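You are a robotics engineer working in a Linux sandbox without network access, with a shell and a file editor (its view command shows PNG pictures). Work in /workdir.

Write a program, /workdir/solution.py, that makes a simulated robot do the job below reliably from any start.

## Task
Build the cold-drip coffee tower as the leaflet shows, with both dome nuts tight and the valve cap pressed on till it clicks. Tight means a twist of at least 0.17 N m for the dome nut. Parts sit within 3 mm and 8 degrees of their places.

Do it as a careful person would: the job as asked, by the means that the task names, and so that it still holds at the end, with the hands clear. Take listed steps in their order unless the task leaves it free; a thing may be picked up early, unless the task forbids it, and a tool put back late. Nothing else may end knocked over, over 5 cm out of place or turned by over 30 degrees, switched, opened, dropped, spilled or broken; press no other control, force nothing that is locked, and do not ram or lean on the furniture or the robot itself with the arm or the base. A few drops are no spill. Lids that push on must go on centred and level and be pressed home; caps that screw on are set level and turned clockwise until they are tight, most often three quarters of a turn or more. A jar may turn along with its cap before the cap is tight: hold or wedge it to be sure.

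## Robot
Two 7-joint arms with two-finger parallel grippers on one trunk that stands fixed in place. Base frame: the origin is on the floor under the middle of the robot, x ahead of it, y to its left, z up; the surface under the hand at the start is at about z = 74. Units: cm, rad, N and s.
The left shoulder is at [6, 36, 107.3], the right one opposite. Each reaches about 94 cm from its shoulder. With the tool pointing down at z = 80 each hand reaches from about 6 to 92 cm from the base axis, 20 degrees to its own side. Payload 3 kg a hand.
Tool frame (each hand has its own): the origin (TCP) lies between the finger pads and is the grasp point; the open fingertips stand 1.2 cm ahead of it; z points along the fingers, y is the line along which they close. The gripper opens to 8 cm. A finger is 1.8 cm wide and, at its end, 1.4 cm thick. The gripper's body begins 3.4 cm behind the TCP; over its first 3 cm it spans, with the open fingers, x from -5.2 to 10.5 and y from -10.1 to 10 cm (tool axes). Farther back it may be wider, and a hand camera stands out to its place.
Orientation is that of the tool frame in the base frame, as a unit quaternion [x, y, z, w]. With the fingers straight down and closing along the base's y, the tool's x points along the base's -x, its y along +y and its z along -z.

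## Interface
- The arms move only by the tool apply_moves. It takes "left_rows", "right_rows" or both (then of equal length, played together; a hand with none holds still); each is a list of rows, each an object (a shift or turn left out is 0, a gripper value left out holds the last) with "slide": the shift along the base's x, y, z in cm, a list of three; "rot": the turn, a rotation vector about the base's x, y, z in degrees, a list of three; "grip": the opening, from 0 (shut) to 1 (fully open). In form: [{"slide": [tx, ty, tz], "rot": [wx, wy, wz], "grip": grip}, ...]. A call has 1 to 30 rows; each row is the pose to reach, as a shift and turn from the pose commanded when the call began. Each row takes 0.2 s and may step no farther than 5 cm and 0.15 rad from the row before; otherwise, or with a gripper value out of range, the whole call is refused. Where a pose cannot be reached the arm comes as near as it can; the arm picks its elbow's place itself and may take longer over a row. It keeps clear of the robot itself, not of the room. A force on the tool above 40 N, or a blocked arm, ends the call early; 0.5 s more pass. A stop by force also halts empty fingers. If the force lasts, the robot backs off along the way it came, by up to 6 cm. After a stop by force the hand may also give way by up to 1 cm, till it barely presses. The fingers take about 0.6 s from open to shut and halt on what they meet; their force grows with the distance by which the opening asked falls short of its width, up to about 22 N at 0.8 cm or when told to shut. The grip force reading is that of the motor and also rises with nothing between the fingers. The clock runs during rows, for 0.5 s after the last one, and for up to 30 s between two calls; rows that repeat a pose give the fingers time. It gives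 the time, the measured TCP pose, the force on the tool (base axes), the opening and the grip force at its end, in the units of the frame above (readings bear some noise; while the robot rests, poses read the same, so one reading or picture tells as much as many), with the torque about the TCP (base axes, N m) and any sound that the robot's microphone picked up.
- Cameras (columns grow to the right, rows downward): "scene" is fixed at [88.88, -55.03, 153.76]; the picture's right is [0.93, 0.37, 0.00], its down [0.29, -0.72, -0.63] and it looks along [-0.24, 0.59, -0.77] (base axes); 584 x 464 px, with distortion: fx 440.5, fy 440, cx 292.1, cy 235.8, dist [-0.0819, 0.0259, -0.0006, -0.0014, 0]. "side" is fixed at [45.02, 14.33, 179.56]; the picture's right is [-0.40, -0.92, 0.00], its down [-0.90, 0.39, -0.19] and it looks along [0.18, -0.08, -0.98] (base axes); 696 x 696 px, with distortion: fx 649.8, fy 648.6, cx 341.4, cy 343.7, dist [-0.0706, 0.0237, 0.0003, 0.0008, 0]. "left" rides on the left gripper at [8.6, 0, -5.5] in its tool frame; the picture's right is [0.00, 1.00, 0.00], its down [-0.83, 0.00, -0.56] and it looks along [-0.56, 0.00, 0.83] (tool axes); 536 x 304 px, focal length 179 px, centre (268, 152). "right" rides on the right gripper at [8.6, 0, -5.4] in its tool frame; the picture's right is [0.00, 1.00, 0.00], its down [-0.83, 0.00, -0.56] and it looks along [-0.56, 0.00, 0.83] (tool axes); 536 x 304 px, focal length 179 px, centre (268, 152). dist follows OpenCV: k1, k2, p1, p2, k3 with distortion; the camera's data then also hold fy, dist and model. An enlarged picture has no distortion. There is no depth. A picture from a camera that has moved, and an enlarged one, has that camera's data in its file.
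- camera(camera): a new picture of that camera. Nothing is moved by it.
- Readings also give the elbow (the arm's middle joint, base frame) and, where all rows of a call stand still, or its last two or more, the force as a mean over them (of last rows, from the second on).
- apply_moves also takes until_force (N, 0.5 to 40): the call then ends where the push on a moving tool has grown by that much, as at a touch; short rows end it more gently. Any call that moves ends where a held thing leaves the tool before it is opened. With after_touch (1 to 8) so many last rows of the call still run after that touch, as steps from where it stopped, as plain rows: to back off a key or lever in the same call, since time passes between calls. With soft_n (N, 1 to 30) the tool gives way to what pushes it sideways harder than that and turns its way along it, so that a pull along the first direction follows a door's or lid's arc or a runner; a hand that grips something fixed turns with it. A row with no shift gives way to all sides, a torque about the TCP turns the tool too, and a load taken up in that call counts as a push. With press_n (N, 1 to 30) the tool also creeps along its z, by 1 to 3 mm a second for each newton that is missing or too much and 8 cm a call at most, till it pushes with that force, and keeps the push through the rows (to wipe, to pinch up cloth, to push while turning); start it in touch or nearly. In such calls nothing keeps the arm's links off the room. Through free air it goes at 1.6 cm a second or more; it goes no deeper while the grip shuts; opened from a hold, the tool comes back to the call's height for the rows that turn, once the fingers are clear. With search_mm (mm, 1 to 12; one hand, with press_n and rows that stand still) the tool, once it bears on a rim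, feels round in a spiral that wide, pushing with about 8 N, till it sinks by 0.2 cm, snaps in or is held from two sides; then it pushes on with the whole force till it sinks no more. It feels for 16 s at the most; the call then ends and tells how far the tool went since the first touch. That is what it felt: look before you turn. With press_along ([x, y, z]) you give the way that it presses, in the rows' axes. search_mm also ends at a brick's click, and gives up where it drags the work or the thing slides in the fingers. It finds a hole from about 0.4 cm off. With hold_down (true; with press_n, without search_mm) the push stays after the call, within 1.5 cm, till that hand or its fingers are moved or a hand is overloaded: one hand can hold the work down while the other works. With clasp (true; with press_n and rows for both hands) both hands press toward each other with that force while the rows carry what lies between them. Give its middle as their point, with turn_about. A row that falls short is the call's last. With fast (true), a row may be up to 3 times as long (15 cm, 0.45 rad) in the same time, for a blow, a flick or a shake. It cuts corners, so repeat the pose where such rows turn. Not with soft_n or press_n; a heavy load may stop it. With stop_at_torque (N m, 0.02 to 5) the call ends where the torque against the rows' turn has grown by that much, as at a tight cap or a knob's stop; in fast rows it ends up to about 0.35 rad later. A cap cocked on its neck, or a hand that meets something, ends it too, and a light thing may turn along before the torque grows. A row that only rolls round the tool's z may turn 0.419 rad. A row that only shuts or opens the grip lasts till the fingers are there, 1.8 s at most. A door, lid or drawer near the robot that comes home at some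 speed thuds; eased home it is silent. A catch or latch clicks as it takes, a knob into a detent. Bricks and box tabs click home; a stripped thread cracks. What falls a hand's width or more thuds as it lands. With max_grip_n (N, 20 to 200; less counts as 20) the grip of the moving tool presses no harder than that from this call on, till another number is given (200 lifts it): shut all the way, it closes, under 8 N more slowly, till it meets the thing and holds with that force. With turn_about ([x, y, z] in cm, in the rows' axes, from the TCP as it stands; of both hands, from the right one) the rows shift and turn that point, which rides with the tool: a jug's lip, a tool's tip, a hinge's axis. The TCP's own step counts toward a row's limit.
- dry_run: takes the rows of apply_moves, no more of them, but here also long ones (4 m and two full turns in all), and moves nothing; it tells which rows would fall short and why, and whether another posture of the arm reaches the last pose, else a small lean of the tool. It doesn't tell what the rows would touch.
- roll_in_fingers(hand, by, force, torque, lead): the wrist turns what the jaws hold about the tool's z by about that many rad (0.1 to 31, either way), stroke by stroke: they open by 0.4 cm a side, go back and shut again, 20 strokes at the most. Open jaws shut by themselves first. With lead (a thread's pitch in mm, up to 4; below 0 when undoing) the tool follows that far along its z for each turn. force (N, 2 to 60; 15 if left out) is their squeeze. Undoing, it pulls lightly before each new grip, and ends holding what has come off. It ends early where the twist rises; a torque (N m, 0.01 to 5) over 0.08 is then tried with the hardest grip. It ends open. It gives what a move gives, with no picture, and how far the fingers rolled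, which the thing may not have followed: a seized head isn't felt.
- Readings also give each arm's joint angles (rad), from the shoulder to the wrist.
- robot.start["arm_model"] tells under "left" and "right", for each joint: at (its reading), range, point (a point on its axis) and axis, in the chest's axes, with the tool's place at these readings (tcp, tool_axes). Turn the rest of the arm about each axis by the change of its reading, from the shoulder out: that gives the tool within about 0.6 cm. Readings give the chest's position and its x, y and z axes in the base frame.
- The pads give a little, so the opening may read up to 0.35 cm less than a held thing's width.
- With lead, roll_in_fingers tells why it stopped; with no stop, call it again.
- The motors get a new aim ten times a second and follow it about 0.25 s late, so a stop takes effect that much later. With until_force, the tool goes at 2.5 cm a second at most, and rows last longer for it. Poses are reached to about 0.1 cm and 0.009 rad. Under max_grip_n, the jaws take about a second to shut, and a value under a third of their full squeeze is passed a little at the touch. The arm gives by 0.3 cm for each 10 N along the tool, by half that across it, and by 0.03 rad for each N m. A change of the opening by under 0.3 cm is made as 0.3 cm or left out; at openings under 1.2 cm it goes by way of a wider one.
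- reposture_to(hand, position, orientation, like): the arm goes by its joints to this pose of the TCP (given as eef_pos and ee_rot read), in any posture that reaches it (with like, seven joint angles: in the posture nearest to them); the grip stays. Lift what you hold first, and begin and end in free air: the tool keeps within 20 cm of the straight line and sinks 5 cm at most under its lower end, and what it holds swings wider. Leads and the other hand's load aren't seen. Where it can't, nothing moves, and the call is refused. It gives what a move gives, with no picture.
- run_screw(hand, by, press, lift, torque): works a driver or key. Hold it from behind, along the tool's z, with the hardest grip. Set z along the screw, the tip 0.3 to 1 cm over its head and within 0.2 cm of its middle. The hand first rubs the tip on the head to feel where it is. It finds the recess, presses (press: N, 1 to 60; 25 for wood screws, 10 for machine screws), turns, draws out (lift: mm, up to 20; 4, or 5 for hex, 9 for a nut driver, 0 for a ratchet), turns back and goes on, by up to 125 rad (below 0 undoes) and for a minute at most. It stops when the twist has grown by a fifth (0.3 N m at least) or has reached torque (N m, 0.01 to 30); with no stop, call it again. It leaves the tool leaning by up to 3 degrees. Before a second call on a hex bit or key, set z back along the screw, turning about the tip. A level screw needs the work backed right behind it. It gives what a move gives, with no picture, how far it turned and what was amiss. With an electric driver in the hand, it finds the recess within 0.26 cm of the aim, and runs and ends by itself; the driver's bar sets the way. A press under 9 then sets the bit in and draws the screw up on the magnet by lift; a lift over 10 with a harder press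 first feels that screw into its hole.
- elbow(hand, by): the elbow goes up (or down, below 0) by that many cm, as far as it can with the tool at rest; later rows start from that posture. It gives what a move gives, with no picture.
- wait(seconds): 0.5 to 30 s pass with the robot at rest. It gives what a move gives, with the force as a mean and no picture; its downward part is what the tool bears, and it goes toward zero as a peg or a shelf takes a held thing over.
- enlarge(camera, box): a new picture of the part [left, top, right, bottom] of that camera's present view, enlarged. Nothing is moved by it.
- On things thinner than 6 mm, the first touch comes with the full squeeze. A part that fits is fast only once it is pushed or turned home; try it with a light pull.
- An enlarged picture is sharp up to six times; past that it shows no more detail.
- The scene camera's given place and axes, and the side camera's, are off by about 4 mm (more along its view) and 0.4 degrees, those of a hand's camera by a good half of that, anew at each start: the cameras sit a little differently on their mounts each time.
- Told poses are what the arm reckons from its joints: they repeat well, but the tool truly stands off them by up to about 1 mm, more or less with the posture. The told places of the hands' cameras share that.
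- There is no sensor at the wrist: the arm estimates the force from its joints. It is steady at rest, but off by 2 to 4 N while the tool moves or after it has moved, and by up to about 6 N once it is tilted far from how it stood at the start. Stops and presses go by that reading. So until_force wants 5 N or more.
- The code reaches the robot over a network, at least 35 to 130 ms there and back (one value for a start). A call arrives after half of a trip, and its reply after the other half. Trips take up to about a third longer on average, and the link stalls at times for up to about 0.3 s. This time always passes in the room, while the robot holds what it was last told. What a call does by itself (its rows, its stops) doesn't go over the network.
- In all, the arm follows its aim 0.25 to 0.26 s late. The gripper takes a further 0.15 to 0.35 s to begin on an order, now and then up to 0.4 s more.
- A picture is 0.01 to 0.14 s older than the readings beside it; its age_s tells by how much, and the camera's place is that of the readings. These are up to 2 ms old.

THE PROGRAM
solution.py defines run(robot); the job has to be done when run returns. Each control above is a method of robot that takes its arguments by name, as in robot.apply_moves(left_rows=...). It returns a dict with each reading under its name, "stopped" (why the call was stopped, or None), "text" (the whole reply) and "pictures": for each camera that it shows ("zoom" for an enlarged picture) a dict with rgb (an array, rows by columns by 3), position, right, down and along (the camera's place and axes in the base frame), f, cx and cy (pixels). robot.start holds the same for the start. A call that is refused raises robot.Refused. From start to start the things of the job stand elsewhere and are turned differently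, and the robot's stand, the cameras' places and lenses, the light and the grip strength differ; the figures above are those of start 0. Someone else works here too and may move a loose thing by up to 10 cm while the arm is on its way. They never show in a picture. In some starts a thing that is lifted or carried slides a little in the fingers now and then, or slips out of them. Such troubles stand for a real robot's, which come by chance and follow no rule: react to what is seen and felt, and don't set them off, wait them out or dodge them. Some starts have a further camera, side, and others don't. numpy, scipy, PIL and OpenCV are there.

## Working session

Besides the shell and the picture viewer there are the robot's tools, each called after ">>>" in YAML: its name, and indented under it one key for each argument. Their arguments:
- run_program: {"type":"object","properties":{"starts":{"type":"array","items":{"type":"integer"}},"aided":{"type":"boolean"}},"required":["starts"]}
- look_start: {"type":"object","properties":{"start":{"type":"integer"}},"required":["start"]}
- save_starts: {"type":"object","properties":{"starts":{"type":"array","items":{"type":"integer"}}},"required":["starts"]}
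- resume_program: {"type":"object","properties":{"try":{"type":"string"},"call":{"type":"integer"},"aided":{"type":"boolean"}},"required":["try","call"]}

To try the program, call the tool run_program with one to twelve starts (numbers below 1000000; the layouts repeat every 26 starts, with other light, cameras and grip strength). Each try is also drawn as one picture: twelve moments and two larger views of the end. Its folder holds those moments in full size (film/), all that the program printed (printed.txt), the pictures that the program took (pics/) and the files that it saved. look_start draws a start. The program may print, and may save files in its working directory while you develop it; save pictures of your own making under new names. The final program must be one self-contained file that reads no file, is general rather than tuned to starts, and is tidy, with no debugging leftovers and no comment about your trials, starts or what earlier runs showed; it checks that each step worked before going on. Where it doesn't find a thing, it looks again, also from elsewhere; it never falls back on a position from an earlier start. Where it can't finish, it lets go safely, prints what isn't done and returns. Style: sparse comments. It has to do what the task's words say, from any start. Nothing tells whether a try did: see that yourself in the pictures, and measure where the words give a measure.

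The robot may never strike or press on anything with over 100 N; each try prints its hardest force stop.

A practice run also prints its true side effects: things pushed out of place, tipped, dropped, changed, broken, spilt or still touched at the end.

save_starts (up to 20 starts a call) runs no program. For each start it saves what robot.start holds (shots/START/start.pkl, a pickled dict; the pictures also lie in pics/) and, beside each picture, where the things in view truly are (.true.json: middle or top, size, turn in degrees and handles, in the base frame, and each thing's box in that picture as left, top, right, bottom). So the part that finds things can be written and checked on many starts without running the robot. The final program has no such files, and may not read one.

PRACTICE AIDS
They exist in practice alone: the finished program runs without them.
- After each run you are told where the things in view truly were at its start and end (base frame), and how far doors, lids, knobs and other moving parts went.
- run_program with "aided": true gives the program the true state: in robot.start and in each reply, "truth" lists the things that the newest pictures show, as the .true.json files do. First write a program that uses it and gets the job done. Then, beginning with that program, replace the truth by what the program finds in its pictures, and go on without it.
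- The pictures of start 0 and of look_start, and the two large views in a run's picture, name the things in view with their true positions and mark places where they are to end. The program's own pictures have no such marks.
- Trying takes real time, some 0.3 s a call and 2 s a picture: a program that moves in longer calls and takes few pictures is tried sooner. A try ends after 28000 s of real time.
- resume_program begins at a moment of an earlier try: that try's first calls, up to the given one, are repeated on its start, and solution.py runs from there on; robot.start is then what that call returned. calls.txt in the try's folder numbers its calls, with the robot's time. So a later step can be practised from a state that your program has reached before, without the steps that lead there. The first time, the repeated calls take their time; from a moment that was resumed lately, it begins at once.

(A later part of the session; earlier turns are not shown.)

View /workdir/v/ends.png

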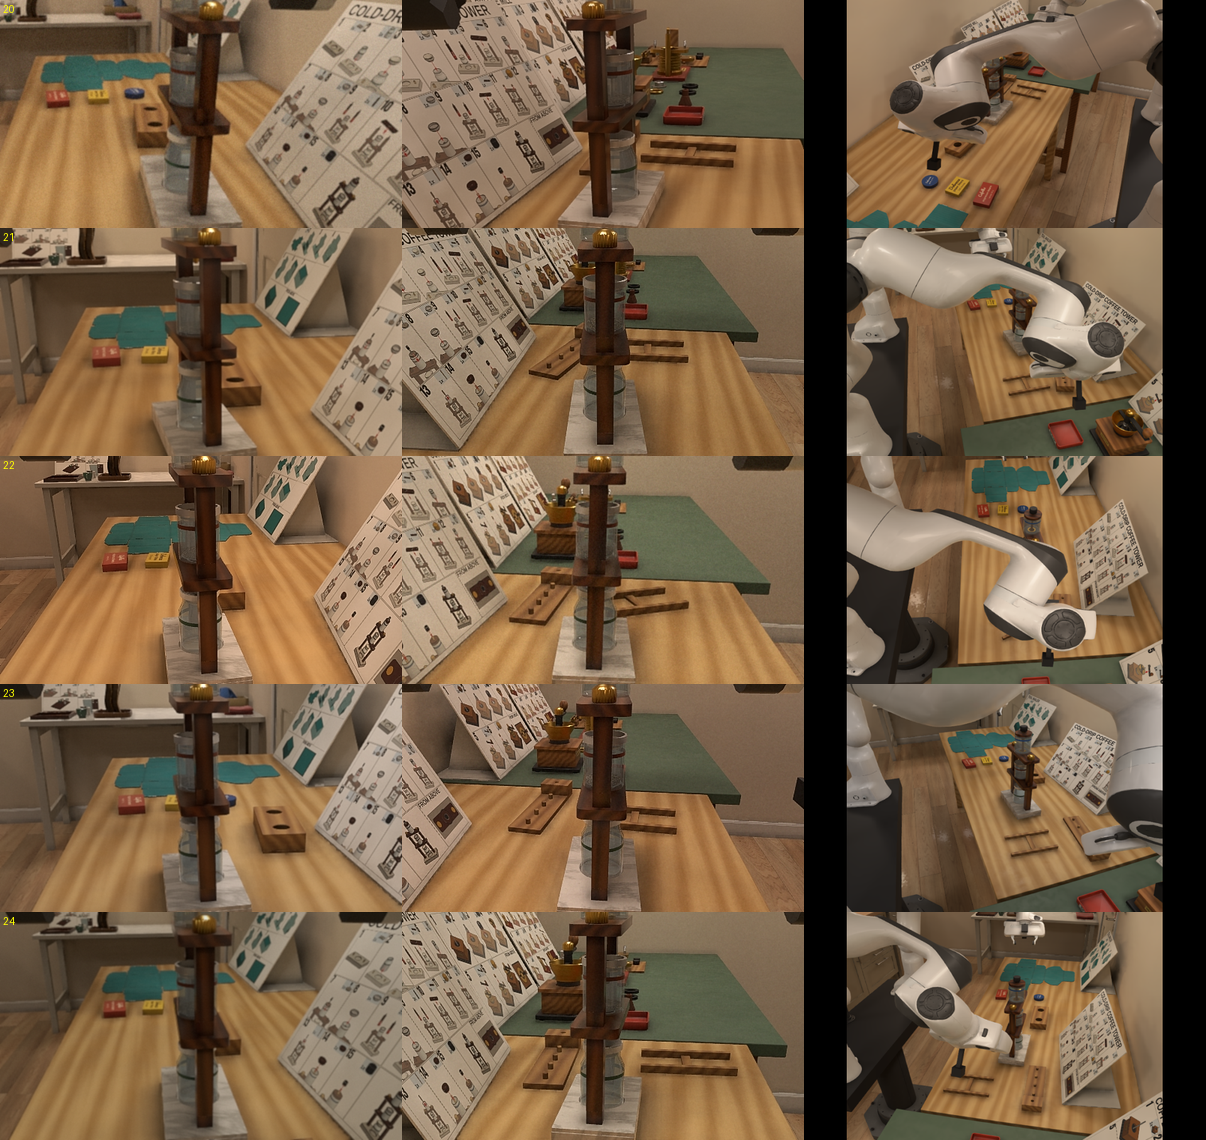

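```bash
cd /workdir && cat > dev/caps.py <<'E'
import sys,glob,re
from PIL import Image, ImageDraw
run=sys.argv[1]; starts=sys.argv[2:]
W,H=300,170
sheet=Image.new('RGB',(W*4,H*len(starts)))
for r,s in enumerate(starts):
    fs=sorted(glob.glob(f'runs/{run}_start{s}/pics/*.png'),key=lambda f:int(re.findall(r'/(\d+)_',f)[-1]))
    for c,f in enumerate(fs[-4:]):
        im=Image.open(f).convert('RGB').rotate(180)
        sheet.paste(im.resize((W,H),Image.LANCZOS),(c*W,r*H))
    ImageDraw.Draw(sheet).text((3,r*H+3),s,fill='yellow')
sheet.save('v/ends.png')
E
python3 dev/caps.py 038 20 21 22 23 24 25 159 160 161
```

```text
(no output)
```

View /workdir/v/ends.png

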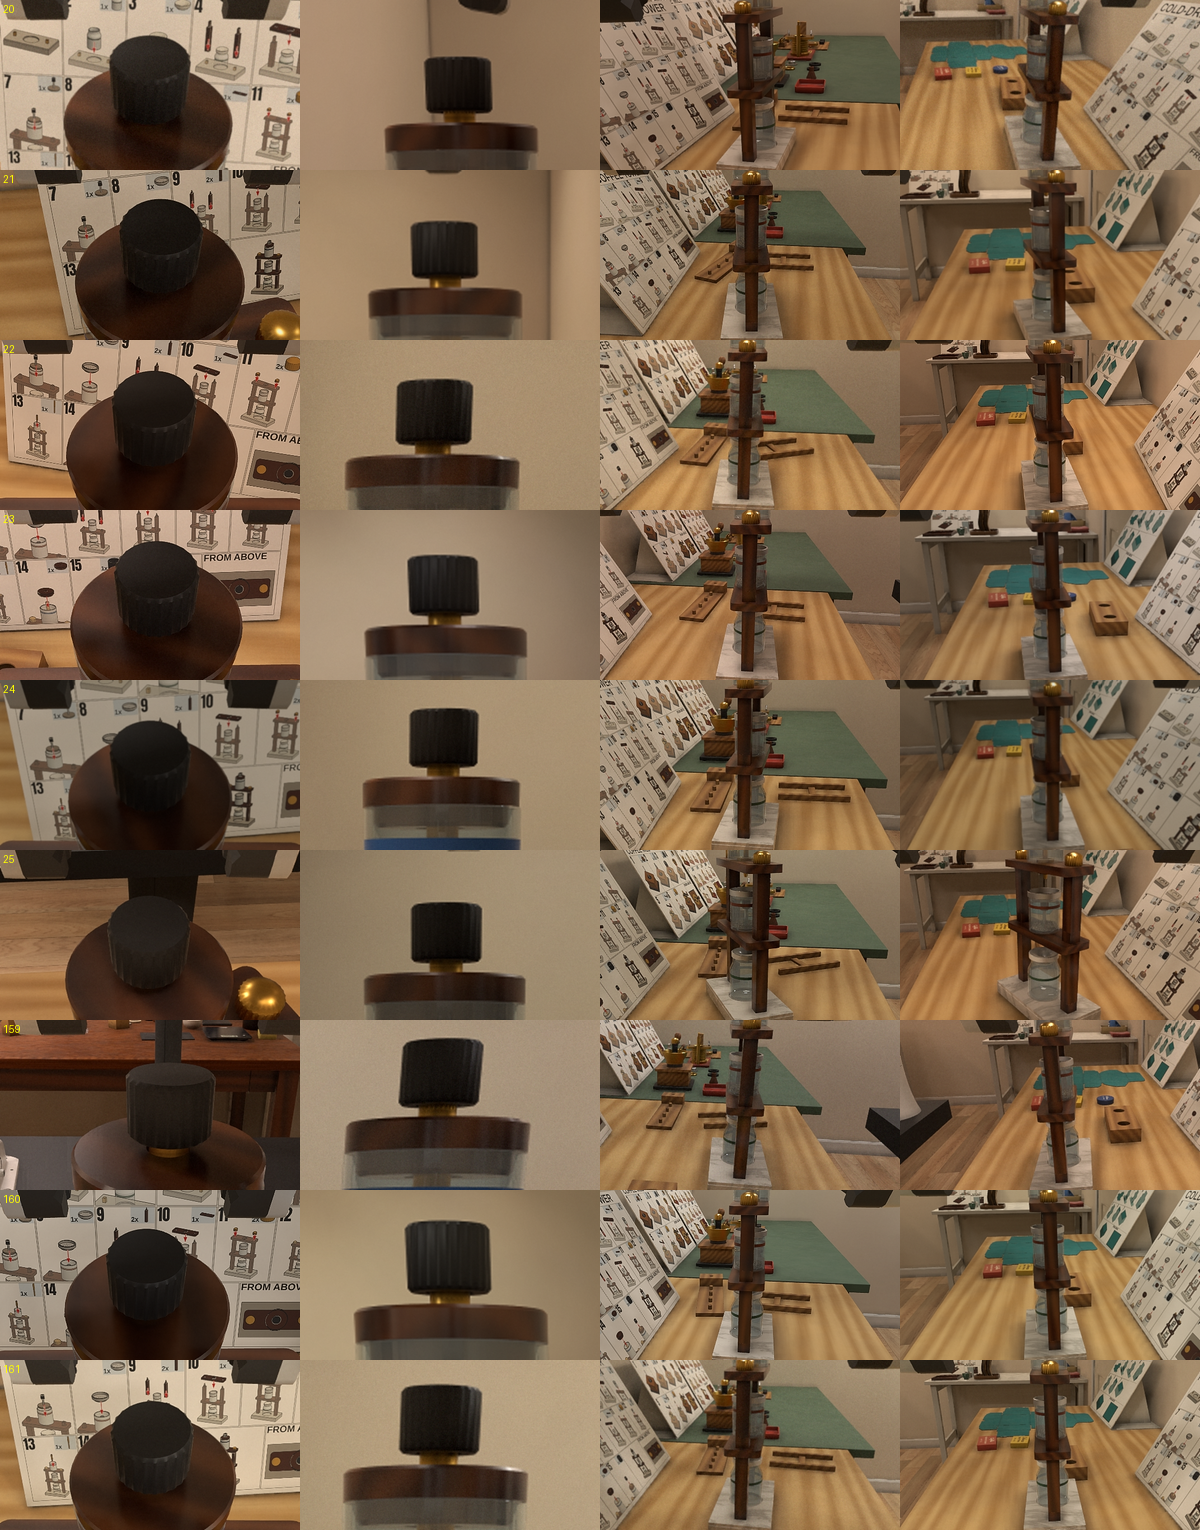

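>>> run_program:
  starts: [214,216,217,218,221,222,224,225,227]

```text
start 214: the program ran to its end; ended at 1475 s after 1138 calls; force stops 0; side effects: none; picture: runs/039_start214/film.png
truly, at the start (base frame, cm): tower base middle [73.4, -2.7, 76.1], turned 57.0 degrees; lower post middle [76.2, -18.1, 81.8], turned -86.0 degrees; upper post middle [76.8, -27.3, 81.1], turned -86.0 degrees; tower shelf middle [56.4, -30.5, 76.0], turned -94.0 degrees; lower post middle [76.5, -22.7, 81.8], turned -86.0 degrees; upper post middle [77.1, -31.9, 81.1], turned -86.0 degrees; tower shelf middle [65.4, -31.0, 76.0], turned -94.0 degrees; coffee flask middle [58.5, 29.0, 77.9], turned 66.0 degrees; flask funnel middle [49.1, 26.5, 74.8], turned 165.0 degrees; brew glass middle [70.3, 33.9, 78.2], turned -127.0 degrees; water tank middle [88.1, 17.5, 76.9], turned -93.0 degrees; filter disc middle [58.2, -13.6, 76.2], turned 145.0 degrees; drip sieve middle [66.1, 13.5, 74.7], turned -8.0 degrees; valve needle middle [77.5, -36.6, 79.8], turned -86.0 degrees; tank lid middle [56.2, 17.5, 74.8], turned -90.0 degrees; dome nut middle [47.0, -1.4, 74.9], turned -84.0 degrees
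truly, at the end (base frame, cm): tower base middle [73.4, -2.7, 76.1], turned 57.0 degrees; lower post middle [77.1, 3.1, 83.6], turned -123.0 degrees; upper post middle [69.7, -8.3, 95.1], turned -33.0 degrees; tower shelf middle [73.4, -2.6, 88.4], turned -123.0 degrees; lower post middle [69.7, -8.4, 83.6], turned -33.0 degrees; upper post middle [77.1, 3.1, 95.1], turned -122.0 degrees; tower shelf middle [73.4, -2.6, 99.6], turned -123.0 degrees; coffee flask middle [73.4, -2.7, 80.2], turned 33.0 degrees; flask funnel middle [73.4, -2.7, 84.1], turned 132.0 degrees; brew glass middle [73.4, -2.6, 90.6], turned -160.0 degrees; water tank middle [95.1, 16.6, 76.9], turned -94.0 degrees; filter disc middle [73.5, -2.6, 91.7], turned 142.0 degrees; drip sieve middle [73.4, -2.6, 94.9], turned -26.0 degrees; valve needle middle [77.5, -36.6, 79.8], turned -86.0 degrees; tank lid middle [56.2, 17.5, 74.8], turned -90.0 degrees; dome nut middle [83.5, -1.2, 74.9], turned -178.0 degrees
Trouble: the tank is no longer where it was
Trouble: the nut is not in the fingers
Trouble: the nut is no longer where it was
Trouble: the nut is not in the fingers
Trouble: the nut does not lie as it seemed to
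Trouble: no way is found to bring the nut to its place
Trouble: the nut is not in the fingers
Not done: step 12, the nut.
Not done: step 13, the nut.
Not done: step 14, the tank.
Not done: step 15, the needle.
Not done: step 16, the lid.
Not done: step 17, the cap.

start 216: the program ran to its end; ended at 1616 s after 1028 calls; force stops 0; side effects: none; picture: runs/039_start216/film.png
truly, at the start (base frame, cm): tower base middle [75.2, -10.1, 76.1], turned -11.0 degrees; lower post middle [82.5, -24.7, 81.8], turned -86.0 degrees; upper post middle [83.1, -33.9, 81.1], turned -86.0 degrees; tower shelf middle [54.0, -39.2, 74.6], turned 89.0 degrees; lower post middle [82.8, -29.3, 81.8], turned -86.0 degrees; upper post middle [83.4, -38.5, 81.1], turned -86.0 degrees; tower shelf middle [71.3, -28.8, 76.0], turned -88.0 degrees; coffee flask middle [62.6, 12.9, 77.9], turned 86.0 degrees; flask funnel middle [66.2, 4.9, 74.8], turned 166.0 degrees; brew glass middle [92.9, 27.7, 78.2], turned 1.0 degrees; water tank middle [78.5, 4.2, 78.8], turned -95.0 degrees; filter disc middle [57.3, -0.3, 76.2], turned -12.0 degrees; drip sieve middle [69.2, 24.7, 74.7], turned -155.0 degrees; valve needle middle [83.7, -43.2, 79.8], turned -86.0 degrees; tank lid middle [53.3, 11.8, 74.8], turned 120.0 degrees; dome nut middle [67.8, -40.1, 74.9], turned 178.0 degrees
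truly, at the end (base frame, cm): tower base middle [75.2, -10.1, 76.1], turned -11.0 degrees; lower post middle [81.8, -11.4, 83.6], turned -101.0 degrees; upper post middle [81.8, -11.5, 95.1], turned -101.0 degrees; tower shelf middle [75.2, -10.2, 99.6], turned 169.0 degrees; lower post middle [68.5, -8.9, 83.6], turned -11.0 degrees; upper post middle [68.5, -8.8, 95.1], turned -11.0 degrees; tower shelf middle [75.2, -10.2, 88.4], turned -11.0 degrees; coffee flask middle [75.2, -10.1, 80.2], turned 60.0 degrees; flask funnel middle [75.1, -10.1, 84.1], turned 154.0 degrees; brew glass middle [75.2, -10.2, 90.6], turned -12.0 degrees; water tank middle [75.1, -10.2, 102.4], turned -90.0 degrees; filter disc middle [75.3, -10.2, 91.7], turned -37.0 degrees; drip sieve middle [75.2, -10.2, 94.9], turned 177.0 degrees; valve needle middle [75.2, -10.2, 104.2], turned -56.0 degrees; tank lid middle [75.2, -10.2, 107.3], turned 94.0 degrees; dome nut middle [68.5, -8.8, 101.1], turned -173.0 degrees

start 217: the program ran to its end; ended at 1518 s after 1055 calls; force stops 0; side effects: none; picture: runs/039_start217/film.png
truly, at the start (base frame, cm): tower base middle [62.5, 2.0, 76.1], turned 85.0 degrees; lower post middle [74.7, -17.3, 81.8], turned -99.0 degrees; upper post middle [73.3, -26.4, 81.1], turned -99.0 degrees; tower shelf middle [50.7, -26.1, 76.0], turned -92.0 degrees; lower post middle [74.0, -21.8, 81.8], turned -99.0 degrees; upper post middle [72.6, -30.9, 81.1], turned -99.0 degrees; tower shelf middle [59.7, -26.5, 76.0], turned -92.0 degrees; coffee flask middle [58.7, 22.1, 77.9], turned -144.0 degrees; flask funnel middle [51.0, -1.5, 74.8], turned -169.0 degrees; brew glass middle [87.6, 20.5, 78.2], turned 27.0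 degrees; water tank middle [75.6, -6.1, 78.8], turned 45.0 degrees; filter disc middle [50.2, 27.4, 76.2], turned -166.0 degrees; drip sieve middle [45.4, 9.3, 74.7], turned 47.0 degrees; valve needle middle [71.9, -35.6, 79.8], turned -99.0 degrees; tank lid middle [43.5, 18.5, 74.8], turned 67.0 degrees; dome nut middle [58.2, -13.1, 74.9], turned -117.0 degrees
truly, at the end (base frame, cm): tower base middle [62.5, 2.0, 76.1], turned 85.0 degrees; lower post middle [63.1, 8.8, 83.6], turned -5.0 degrees; upper post middle [61.9, -4.7, 95.1], turned -95.0 degrees; tower shelf middle [62.5, 2.0, 99.6], turned -95.0 degrees; lower post middle [61.9, -4.7, 83.6], turned -6.0 degrees; upper post middle [63.1, 8.8, 95.1], turned -5.0 degrees; tower shelf middle [62.5, 2.0, 88.4], turned -95.0 degrees; coffee flask middle [62.6, 2.0, 80.2], turned -164.0 degrees; flask funnel middle [62.6, 2.0, 84.1], turned -158.0 degrees; brew glass middle [62.6, 2.1, 90.6], turned 37.0 degrees; water tank middle [62.5, 2.0, 102.4], turned 55.0 degrees; filter disc middle [62.6, 2.1, 91.7], turned 174.0 degrees; drip sieve middle [62.6, 2.1, 94.9], turned 27.0 degrees; valve needle middle [62.5, 1.9, 104.2], turned -65.0 degrees; tank lid middle [62.5, 1.9, 107.3], turned 74.0 degrees; dome nut middle [61.9, -4.7, 101.1], turned 93.0 degrees
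Trouble: stopped in row 9 (right hand): the held thing left the tool; the commanded pose is now the measured one

start 218: the program ran to its end; ended at 1285 s after 1020 calls; force stops 0; side effects: none; picture: runs/039_start218/film.png
truly, at the start (base frame, cm): tower base middle [63.4, -3.1, 76.1], turned 22.0 degrees; lower post middle [75.4, -18.8, 81.8], turned -90.0 degrees; upper post middle [75.4, -28.0, 81.1], turned -90.0 degrees; tower shelf middle [53.7, -47.3, 74.6], turned -8.0 degrees; lower post middle [75.4, -23.4, 81.8], turned -90.0 degrees; upper post middle [75.4, -32.6, 81.1], turned -90.0 degrees; tower shelf middle [65.4, -30.7, 76.0], turned -90.0 degrees; coffee flask middle [67.0, 26.6, 77.9], turned -17.0 degrees; flask funnel middle [54.8, 25.3, 74.8], turned 146.0 degrees; brew glass middle [81.2, 27.6, 76.6], turned -1.0 degrees; water tank middle [81.5, 7.2, 79.6], turned -87.0 degrees; filter disc middle [54.9, -20.8, 76.2], turned -173.0 degrees; drip sieve middle [47.6, -13.1, 74.7], turned -17.0 degrees; valve needle middle [75.4, -37.3, 79.8], turned -90.0 degrees; tank lid middle [56.0, 15.3, 74.8], turned 128.0 degrees; dome nut middle [48.1, 3.7, 74.9], turned -78.0 degrees
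truly, at the end (base frame, cm): tower base middle [63.4, -3.1, 76.1], turned 22.0 degrees; lower post middle [69.8, -0.6, 83.6], turned -159.0 degrees; upper post middle [57.1, -5.6, 95.1], turned -68.0 degrees; tower shelf middle [57.4, -5.7, 98.9], turned 40.0 degrees; lower post middle [57.1, -5.6, 83.6], turned 22.0 degrees; upper post middle [69.8, -0.6, 95.1], turned 21.0 degrees; tower shelf middle [63.5, -3.1, 88.4], turned -159.0 degrees; coffee flask middle [63.5, -3.1, 80.2], turned -40.0 degrees; flask funnel middle [63.5, -3.1, 84.1], turned 123.0 degrees; brew glass middle [63.5, -3.1, 90.6], turned -85.0 degrees; water tank middle [80.8, 16.4, 79.6], turned -84.0 degrees; filter disc middle [63.5, -3.1, 91.7], turned -169.0 degrees; drip sieve middle [63.5, -3.1, 94.9], turned -25.0 degrees; valve needle middle [75.5, -37.3, 79.8], turned -90.0 degrees; tank lid middle [56.0, 15.3, 74.8], turned 128.0 degrees; dome nut middle [48.1, 3.7, 74.9], turned -78.0 degrees
Trouble: the glass is no longer where it was
Trouble: stopped in row 10 (right hand): the held thing left the tool; the commanded pose is now the measured one
Trouble: stopped in row 8 (right hand): the held thing left the tool; the commanded pose is now the measured one
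Trouble: the shelf is no longer where it was
Trouble: no way is found to bring the shelf to its place
Trouble: the shelf is no longer where it was
Trouble: the shelf is no longer where it was
Trouble: no way is found to bring the shelf to its place
Not done: step 11, the shelf.
Not done: step 12, the nut.
Not done: step 13, the nut.
Not done: step 14, the tank.
Not done: step 15, the needle.
Not done: step 16, the lid.
Not done: step 17, the cap.

start 221: the program ran to its end; ended at 2001 s after 1409 calls; force stops 0; side effects: none; picture: runs/039_start221/film.png
truly, at the start (base frame, cm): tower base middle [60.5, -15.1, 76.1], turned -90.0 degrees; lower post middle [78.6, -26.7, 81.8], turned -95.0 degrees; upper post middle [77.8, -35.9, 81.1], turned -95.0 degrees; tower shelf middle [56.1, -42.0, 75.8], turned -94.0 degrees; lower post middle [78.2, -31.3, 81.8], turned -95.0 degrees; upper post middle [77.3, -40.4, 81.1], turned -95.0 degrees; tower shelf middle [65.5, -36.6, 76.0], turned -93.0 degrees; coffee flask middle [48.0, 7.6, 77.9], turned -73.0 degrees; flask funnel middle [51.8, 16.5, 74.8], turned 58.0 degrees; brew glass middle [59.4, 2.9, 78.2], turned -148.0 degrees; water tank middle [80.9, -2.8, 78.8], turned -179.0 degrees; filter disc middle [46.2, -34.1, 76.2], turned 133.0 degrees; drip sieve middle [80.2, -15.1, 74.7], turned 13.0 degrees; valve needle middle [76.9, -45.1, 79.8], turned -95.0 degrees; tank lid middle [65.9, 19.9, 74.8], turned 15.0 degrees; dome nut middle [47.7, -47.8, 74.9], turned -67.0 degrees
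truly, at the end (base frame, cm): tower base middle [60.5, -15.1, 76.1], turned -90.0 degrees; lower post middle [60.5, -21.8, 83.6], turned -90.0 degrees; upper post middle [60.5, -21.8, 95.1], turned -90.0 degrees; tower shelf middle [60.5, -15.1, 88.4], turned -90.0 degrees; lower post middle [60.5, -8.3, 83.6], turned -1.0 degrees; upper post middle [60.5, -8.3, 95.1], turned -1.0 degrees; tower shelf middle [60.5, -15.1, 99.6], turned -90.0 degrees; coffee flask middle [60.5, -15.1, 80.2], turned -102.0 degrees; flask funnel middle [60.5, -15.1, 84.1], turned 27.0 degrees; brew glass middle [60.6, -15.1, 90.6], turned 166.0 degrees; water tank middle [60.5, -15.1, 102.4], turned 167.0 degrees; filter disc middle [60.5, -15.1, 91.7], turned 164.0 degrees; drip sieve middle [60.6, -15.1, 94.9], turned 17.0 degrees; valve needle middle [60.5, -15.1, 104.2], turned -60.0 degrees; tank lid middle [60.5, -15.1, 107.3], turned 0.0 degrees; dome nut middle [60.5, -21.8, 101.1], turned 168.0 degrees
Trouble: the sieve is not in the fingers
Trouble: stopped in row 6 (right hand): the held thing left the tool; the commanded pose is now the measured one
Trouble: the nut does not lie as it seemed to

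start 222: the program ran to its end; ended at 1544 s after 1105 calls; force stops 0; side effects: none; picture: runs/039_start222/film.png
truly, at the start (base frame, cm): tower base middle [69.4, -4.9, 76.1], turned -89.0 degrees; lower post middle [78.6, -18.9, 81.8], turned -87.0 degrees; upper post middle [79.0, -28.1, 81.1], turned -87.0 degrees; tower shelf middle [50.6, -41.7, 74.6], turned 112.0 degrees; lower post middle [78.8, -23.5, 81.8], turned -87.0 degrees; upper post middle [79.3, -32.6, 81.1], turned -87.0 degrees; tower shelf middle [62.9, -38.1, 75.9], turned -85.0 degrees; coffee flask middle [65.4, 20.0, 77.9], turned 12.0 degrees; flask funnel middle [52.7, 27.2, 74.8], turned -164.0 degrees; brew glass middle [81.3, 3.7, 78.2], turned -5.0 degrees; water tank middle [48.6, 16.5, 78.8], turned 136.0 degrees; filter disc middle [59.7, 11.3, 76.2], turned 153.0 degrees; drip sieve middle [57.5, 3.7, 74.7], turned 4.0 degrees; valve needle middle [79.5, -37.3, 79.8], turned -87.0 degrees; tank lid middle [57.8, -14.3, 74.8], turned -125.0 degrees; dome nut middle [49.7, -8.0, 74.9], turned -91.0 degrees
truly, at the end (base frame, cm): tower base middle [69.4, -4.9, 76.1], turned -89.0 degrees; lower post middle [69.5, -11.6, 83.6], turned -91.0 degrees; upper post middle [69.5, -11.6, 95.1], turned -90.0 degrees; tower shelf middle [69.4, -4.8, 99.6], turned 91.0 degrees; lower post middle [69.4, 2.0, 83.6], turned 1.0 degrees; upper post middle [69.4, 2.0, 95.1], turned 0.0 degrees; tower shelf middle [69.5, -4.8, 88.4], turned -89.0 degrees; coffee flask middle [69.4, -4.8, 80.2], turned -2.0 degrees; flask funnel middle [69.4, -4.8, 84.1], turned -179.0 degrees; brew glass middle [69.5, -4.9, 90.6], turned -20.0 degrees; water tank middle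 [69.3, -4.8, 102.4], turned 106.0 degrees; filter disc middle [69.4, -4.9, 91.7], turned 155.0 degrees; drip sieve middle [69.5, -5.0, 94.9], turned 5.0 degrees; valve needle middle [69.3, -4.8, 104.2], turned -59.0 degrees; tank lid middle [69.3, -4.8, 107.3], turned -124.0 degrees; dome nut middle [69.5, -11.6, 101.1], turned -100.0 degrees
Trouble: the cap is no longer where it was

start 224: the program ran to its end; ended at 1627 s after 1047 calls; force stops 0; side effects: none; picture: runs/039_start224/film.png
truly, at the start (base frame, cm): tower base middle [64.5, 15.2, 76.1], turned 90.0 degrees; lower post middle [75.5, -2.8, 81.8], turned -83.0 degrees; upper post middle [76.6, -11.9, 81.1], turned -83.0 degrees; tower shelf middle [51.3, -16.6, 75.7], turned -143.0 degrees; lower post middle [76.1, -7.4, 81.8], turned -83.0 degrees; upper post middle [77.2, -16.5, 81.1], turned -83.0 degrees; tower shelf middle [63.7, -21.0, 76.0], turned -89.0 degrees; coffee flask middle [52.5, 37.0, 77.9], turned -34.0 degrees; flask funnel middle [62.6, 36.2, 74.8], turned -91.0 degrees; brew glass middle [85.3, 47.6, 76.5], turned 106.0 degrees; water tank middle [54.4, 9.6, 78.8], turned -78.0 degrees; filter disc middle [48.2, -0.4, 76.2], turned 155.0 degrees; drip sieve middle [78.3, 7.1, 74.7], turned 34.0 degrees; valve needle middle [77.8, -21.2, 79.8], turned -83.0 degrees; tank lid middle [47.1, 26.7, 74.8], turned 76.0 degrees; dome nut middle [58.5, 0.4, 74.9], turned 164.0 degrees
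truly, at the end (base frame, cm): tower base middle [64.5, 15.2, 76.1], turned 90.0 degrees; lower post middle [64.6, 22.0, 83.6], turned -1.0 degrees; upper post middle [64.5, 8.3, 95.1], turned -91.0 degrees; tower shelf middle [64.6, 15.2, 99.6], turned 90.0 degrees; lower post middle [64.5, 8.4, 83.6], turned -1.0 degrees; upper post middle [64.6, 21.9, 95.1], turned 180.0 degrees; tower shelf middle [64.6, 15.2, 88.4], turned -90.0 degrees; coffee flask middle [64.6, 15.1, 80.2], turned -63.0 degrees; flask funnel middle [64.6, 15.0, 84.1], turned -122.0 degrees; brew glass middle [64.5, 15.2, 90.6], turned -73.0 degrees; water tank middle [64.6, 15.1, 102.4], turned -64.0 degrees; filter disc middle [64.6, 15.2, 91.7], turned -175.0 degrees; drip sieve middle [64.5, 15.2, 94.9], turned 15.0 degrees; valve needle middle [64.6, 15.1, 104.2], turned -45.0 degrees; tank lid middle [64.6, 15.1, 107.3], turned 91.0 degrees; dome nut middle [64.5, 8.3, 101.1], turned 119.0 degrees
Trouble: the right hand fell short

start 225: the program ran to its end; ended at 1383 s after 939 calls; force stops 0; side effects: none; picture: runs/039_start225/film.png
truly, at the start (base frame, cm): tower base middle [76.2, 6.5, 76.1], turned -95.0 degrees; lower post middle [80.3, -11.2, 81.8], turned -83.0 degrees; upper post middle [81.5, -20.3, 81.1], turned -83.0 degrees; tower shelf middle [59.2, -34.0, 74.6], turned -100.0 degrees; lower post middle [80.9, -15.7, 81.8], turned -83.0 degrees; upper post middle [82.1, -24.9, 81.1], turned -83.0 degrees; tower shelf middle [65.7, -15.2, 75.7], turned -175.0 degrees; coffee flask middle [70.8, 23.4, 77.9], turned -110.0 degrees; flask funnel middle [68.2, 37.8, 74.8], turned 98.0 degrees; brew glass middle [58.8, 25.0, 78.2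], turned -152.0 degrees; water tank middle [94.5, 29.1, 76.9], turned 90.0 degrees; filter disc middle [64.0, 6.8, 76.2], turned -23.0 degrees; drip sieve middle [56.9, 37.2, 74.7], turned -136.0 degrees; valve needle middle [82.7, -29.5, 79.8], turned -83.0 degrees; tank lid middle [55.6, 11.4, 74.8], turned 10.0 degrees; dome nut middle [51.5, -11.0, 74.9], turned -112.0 degrees
truly, at the end (base frame, cm): tower base middle [76.2, 6.5, 76.1], turned -95.0 degrees; lower post middle [76.8, 13.2, 83.6], turned -95.0 degrees; upper post middle [75.7, -0.3, 95.1], turned -95.0 degrees; tower shelf middle [76.3, 6.5, 99.6], turned -95.0 degrees; lower post middle [75.7, -0.3, 83.6], turned -5.0 degrees; upper post middle [76.8, 13.2, 95.1], turned 175.0 degrees; tower shelf middle [76.3, 6.5, 88.4], turned -95.0 degrees; coffee flask middle [76.2, 6.4, 80.2], turned -114.0 degrees; flask funnel middle [76.3, 6.4, 84.1], turned 77.0 degrees; brew glass middle [76.3, 6.5, 90.6], turned -156.0 degrees; water tank middle [76.3, 6.4, 102.4], turned 53.0 degrees; filter disc middle [76.3, 6.5, 91.7], turned -15.0 degrees; drip sieve middle [76.3, 6.5, 94.9], turned -171.0 degrees; valve needle middle [76.3, 6.4, 104.2], turned -50.0 degrees; tank lid middle [76.2, 6.4, 107.3], turned 5.0 degrees; dome nut middle [76.8, 13.2, 101.1], turned -148.0 degrees

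start 227: the program ran to its end; ended at 1762 s after 1172 calls; force stops 0; side effects: none; picture: runs/039_start227/film.png
truly, at the start (base frame, cm): tower base middle [73.9, -3.4, 76.1], turned -92.0 degrees; lower post middle [85.6, -17.4, 81.8], turned -96.0 degrees; upper post middle [84.6, -26.6, 81.1], turned -96.0 degrees; tower shelf middle [64.0, -28.2, 76.0], turned -59.0 degrees; lower post middle [85.1, -22.0, 81.8], turned -96.0 degrees; upper post middle [84.2, -31.1, 81.1], turned -96.0 degrees; tower shelf middle [71.7, -23.6, 76.0], turned -59.0 degrees; coffee flask middle [54.9, 26.3, 77.9], turned -172.0 degrees; flask funnel middle [61.9, -4.7, 74.8], turned 98.0 degrees; brew glass middle [62.5, 22.4, 76.5], turned -108.0 degrees; water tank middle [54.4, 13.8, 78.8], turned 100.0 degrees; filter disc middle [52.2, -16.2, 76.2], turned 150.0 degrees; drip sieve middle [53.1, 3.6, 74.7], turned -133.0 degrees; valve needle middle [83.7, -35.8, 79.8], turned -96.0 degrees; tank lid middle [84.9, 0.3, 74.8], turned 180.0 degrees; dome nut middle [52.1, -22.9, 74.9], turned -177.0 degrees
truly, at the end (base frame, cm): tower base middle [71.3, 4.2, 76.1], turned -91.0 degrees; lower post middle [71.1, -2.6, 83.6], turned -92.0 degrees; upper post middle [71.1, -2.6, 95.1], turned -91.0 degrees; tower shelf middle [71.3, 4.2, 88.4], turned -92.0 degrees; lower post middle [71.5, 11.0, 83.6], turned 178.0 degrees; upper post middle [71.5, 10.9, 95.1], turned 177.0 degrees; tower shelf middle [71.3, 4.2, 99.6], turned -92.0 degrees; coffee flask middle [71.3, 4.2, 80.2], turned 172.0 degrees; flask funnel middle [71.3, 4.2, 84.1], turned 113.0 degrees; brew glass middle [71.4, 4.2, 90.6], turned 122.0 degrees; water tank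 middle [71.3, 4.1, 102.4], turned 99.0 degrees; filter disc middle [71.4, 4.1, 91.7], turned 170.0 degrees; drip sieve middle [71.3, 4.2, 94.9], turned -119.0 degrees; valve needle middle [71.3, 4.1, 104.2], turned -41.0 degrees; tank lid middle [71.3, 4.2, 107.3], turned -11.0 degrees; dome nut middle [71.5, 10.9, 101.1], turned -164.0 degrees
Trouble: the base is no longer where it was
Trouble: stopped in row 5 (right hand): the held thing left the tool; the commanded pose is now the measured one
```

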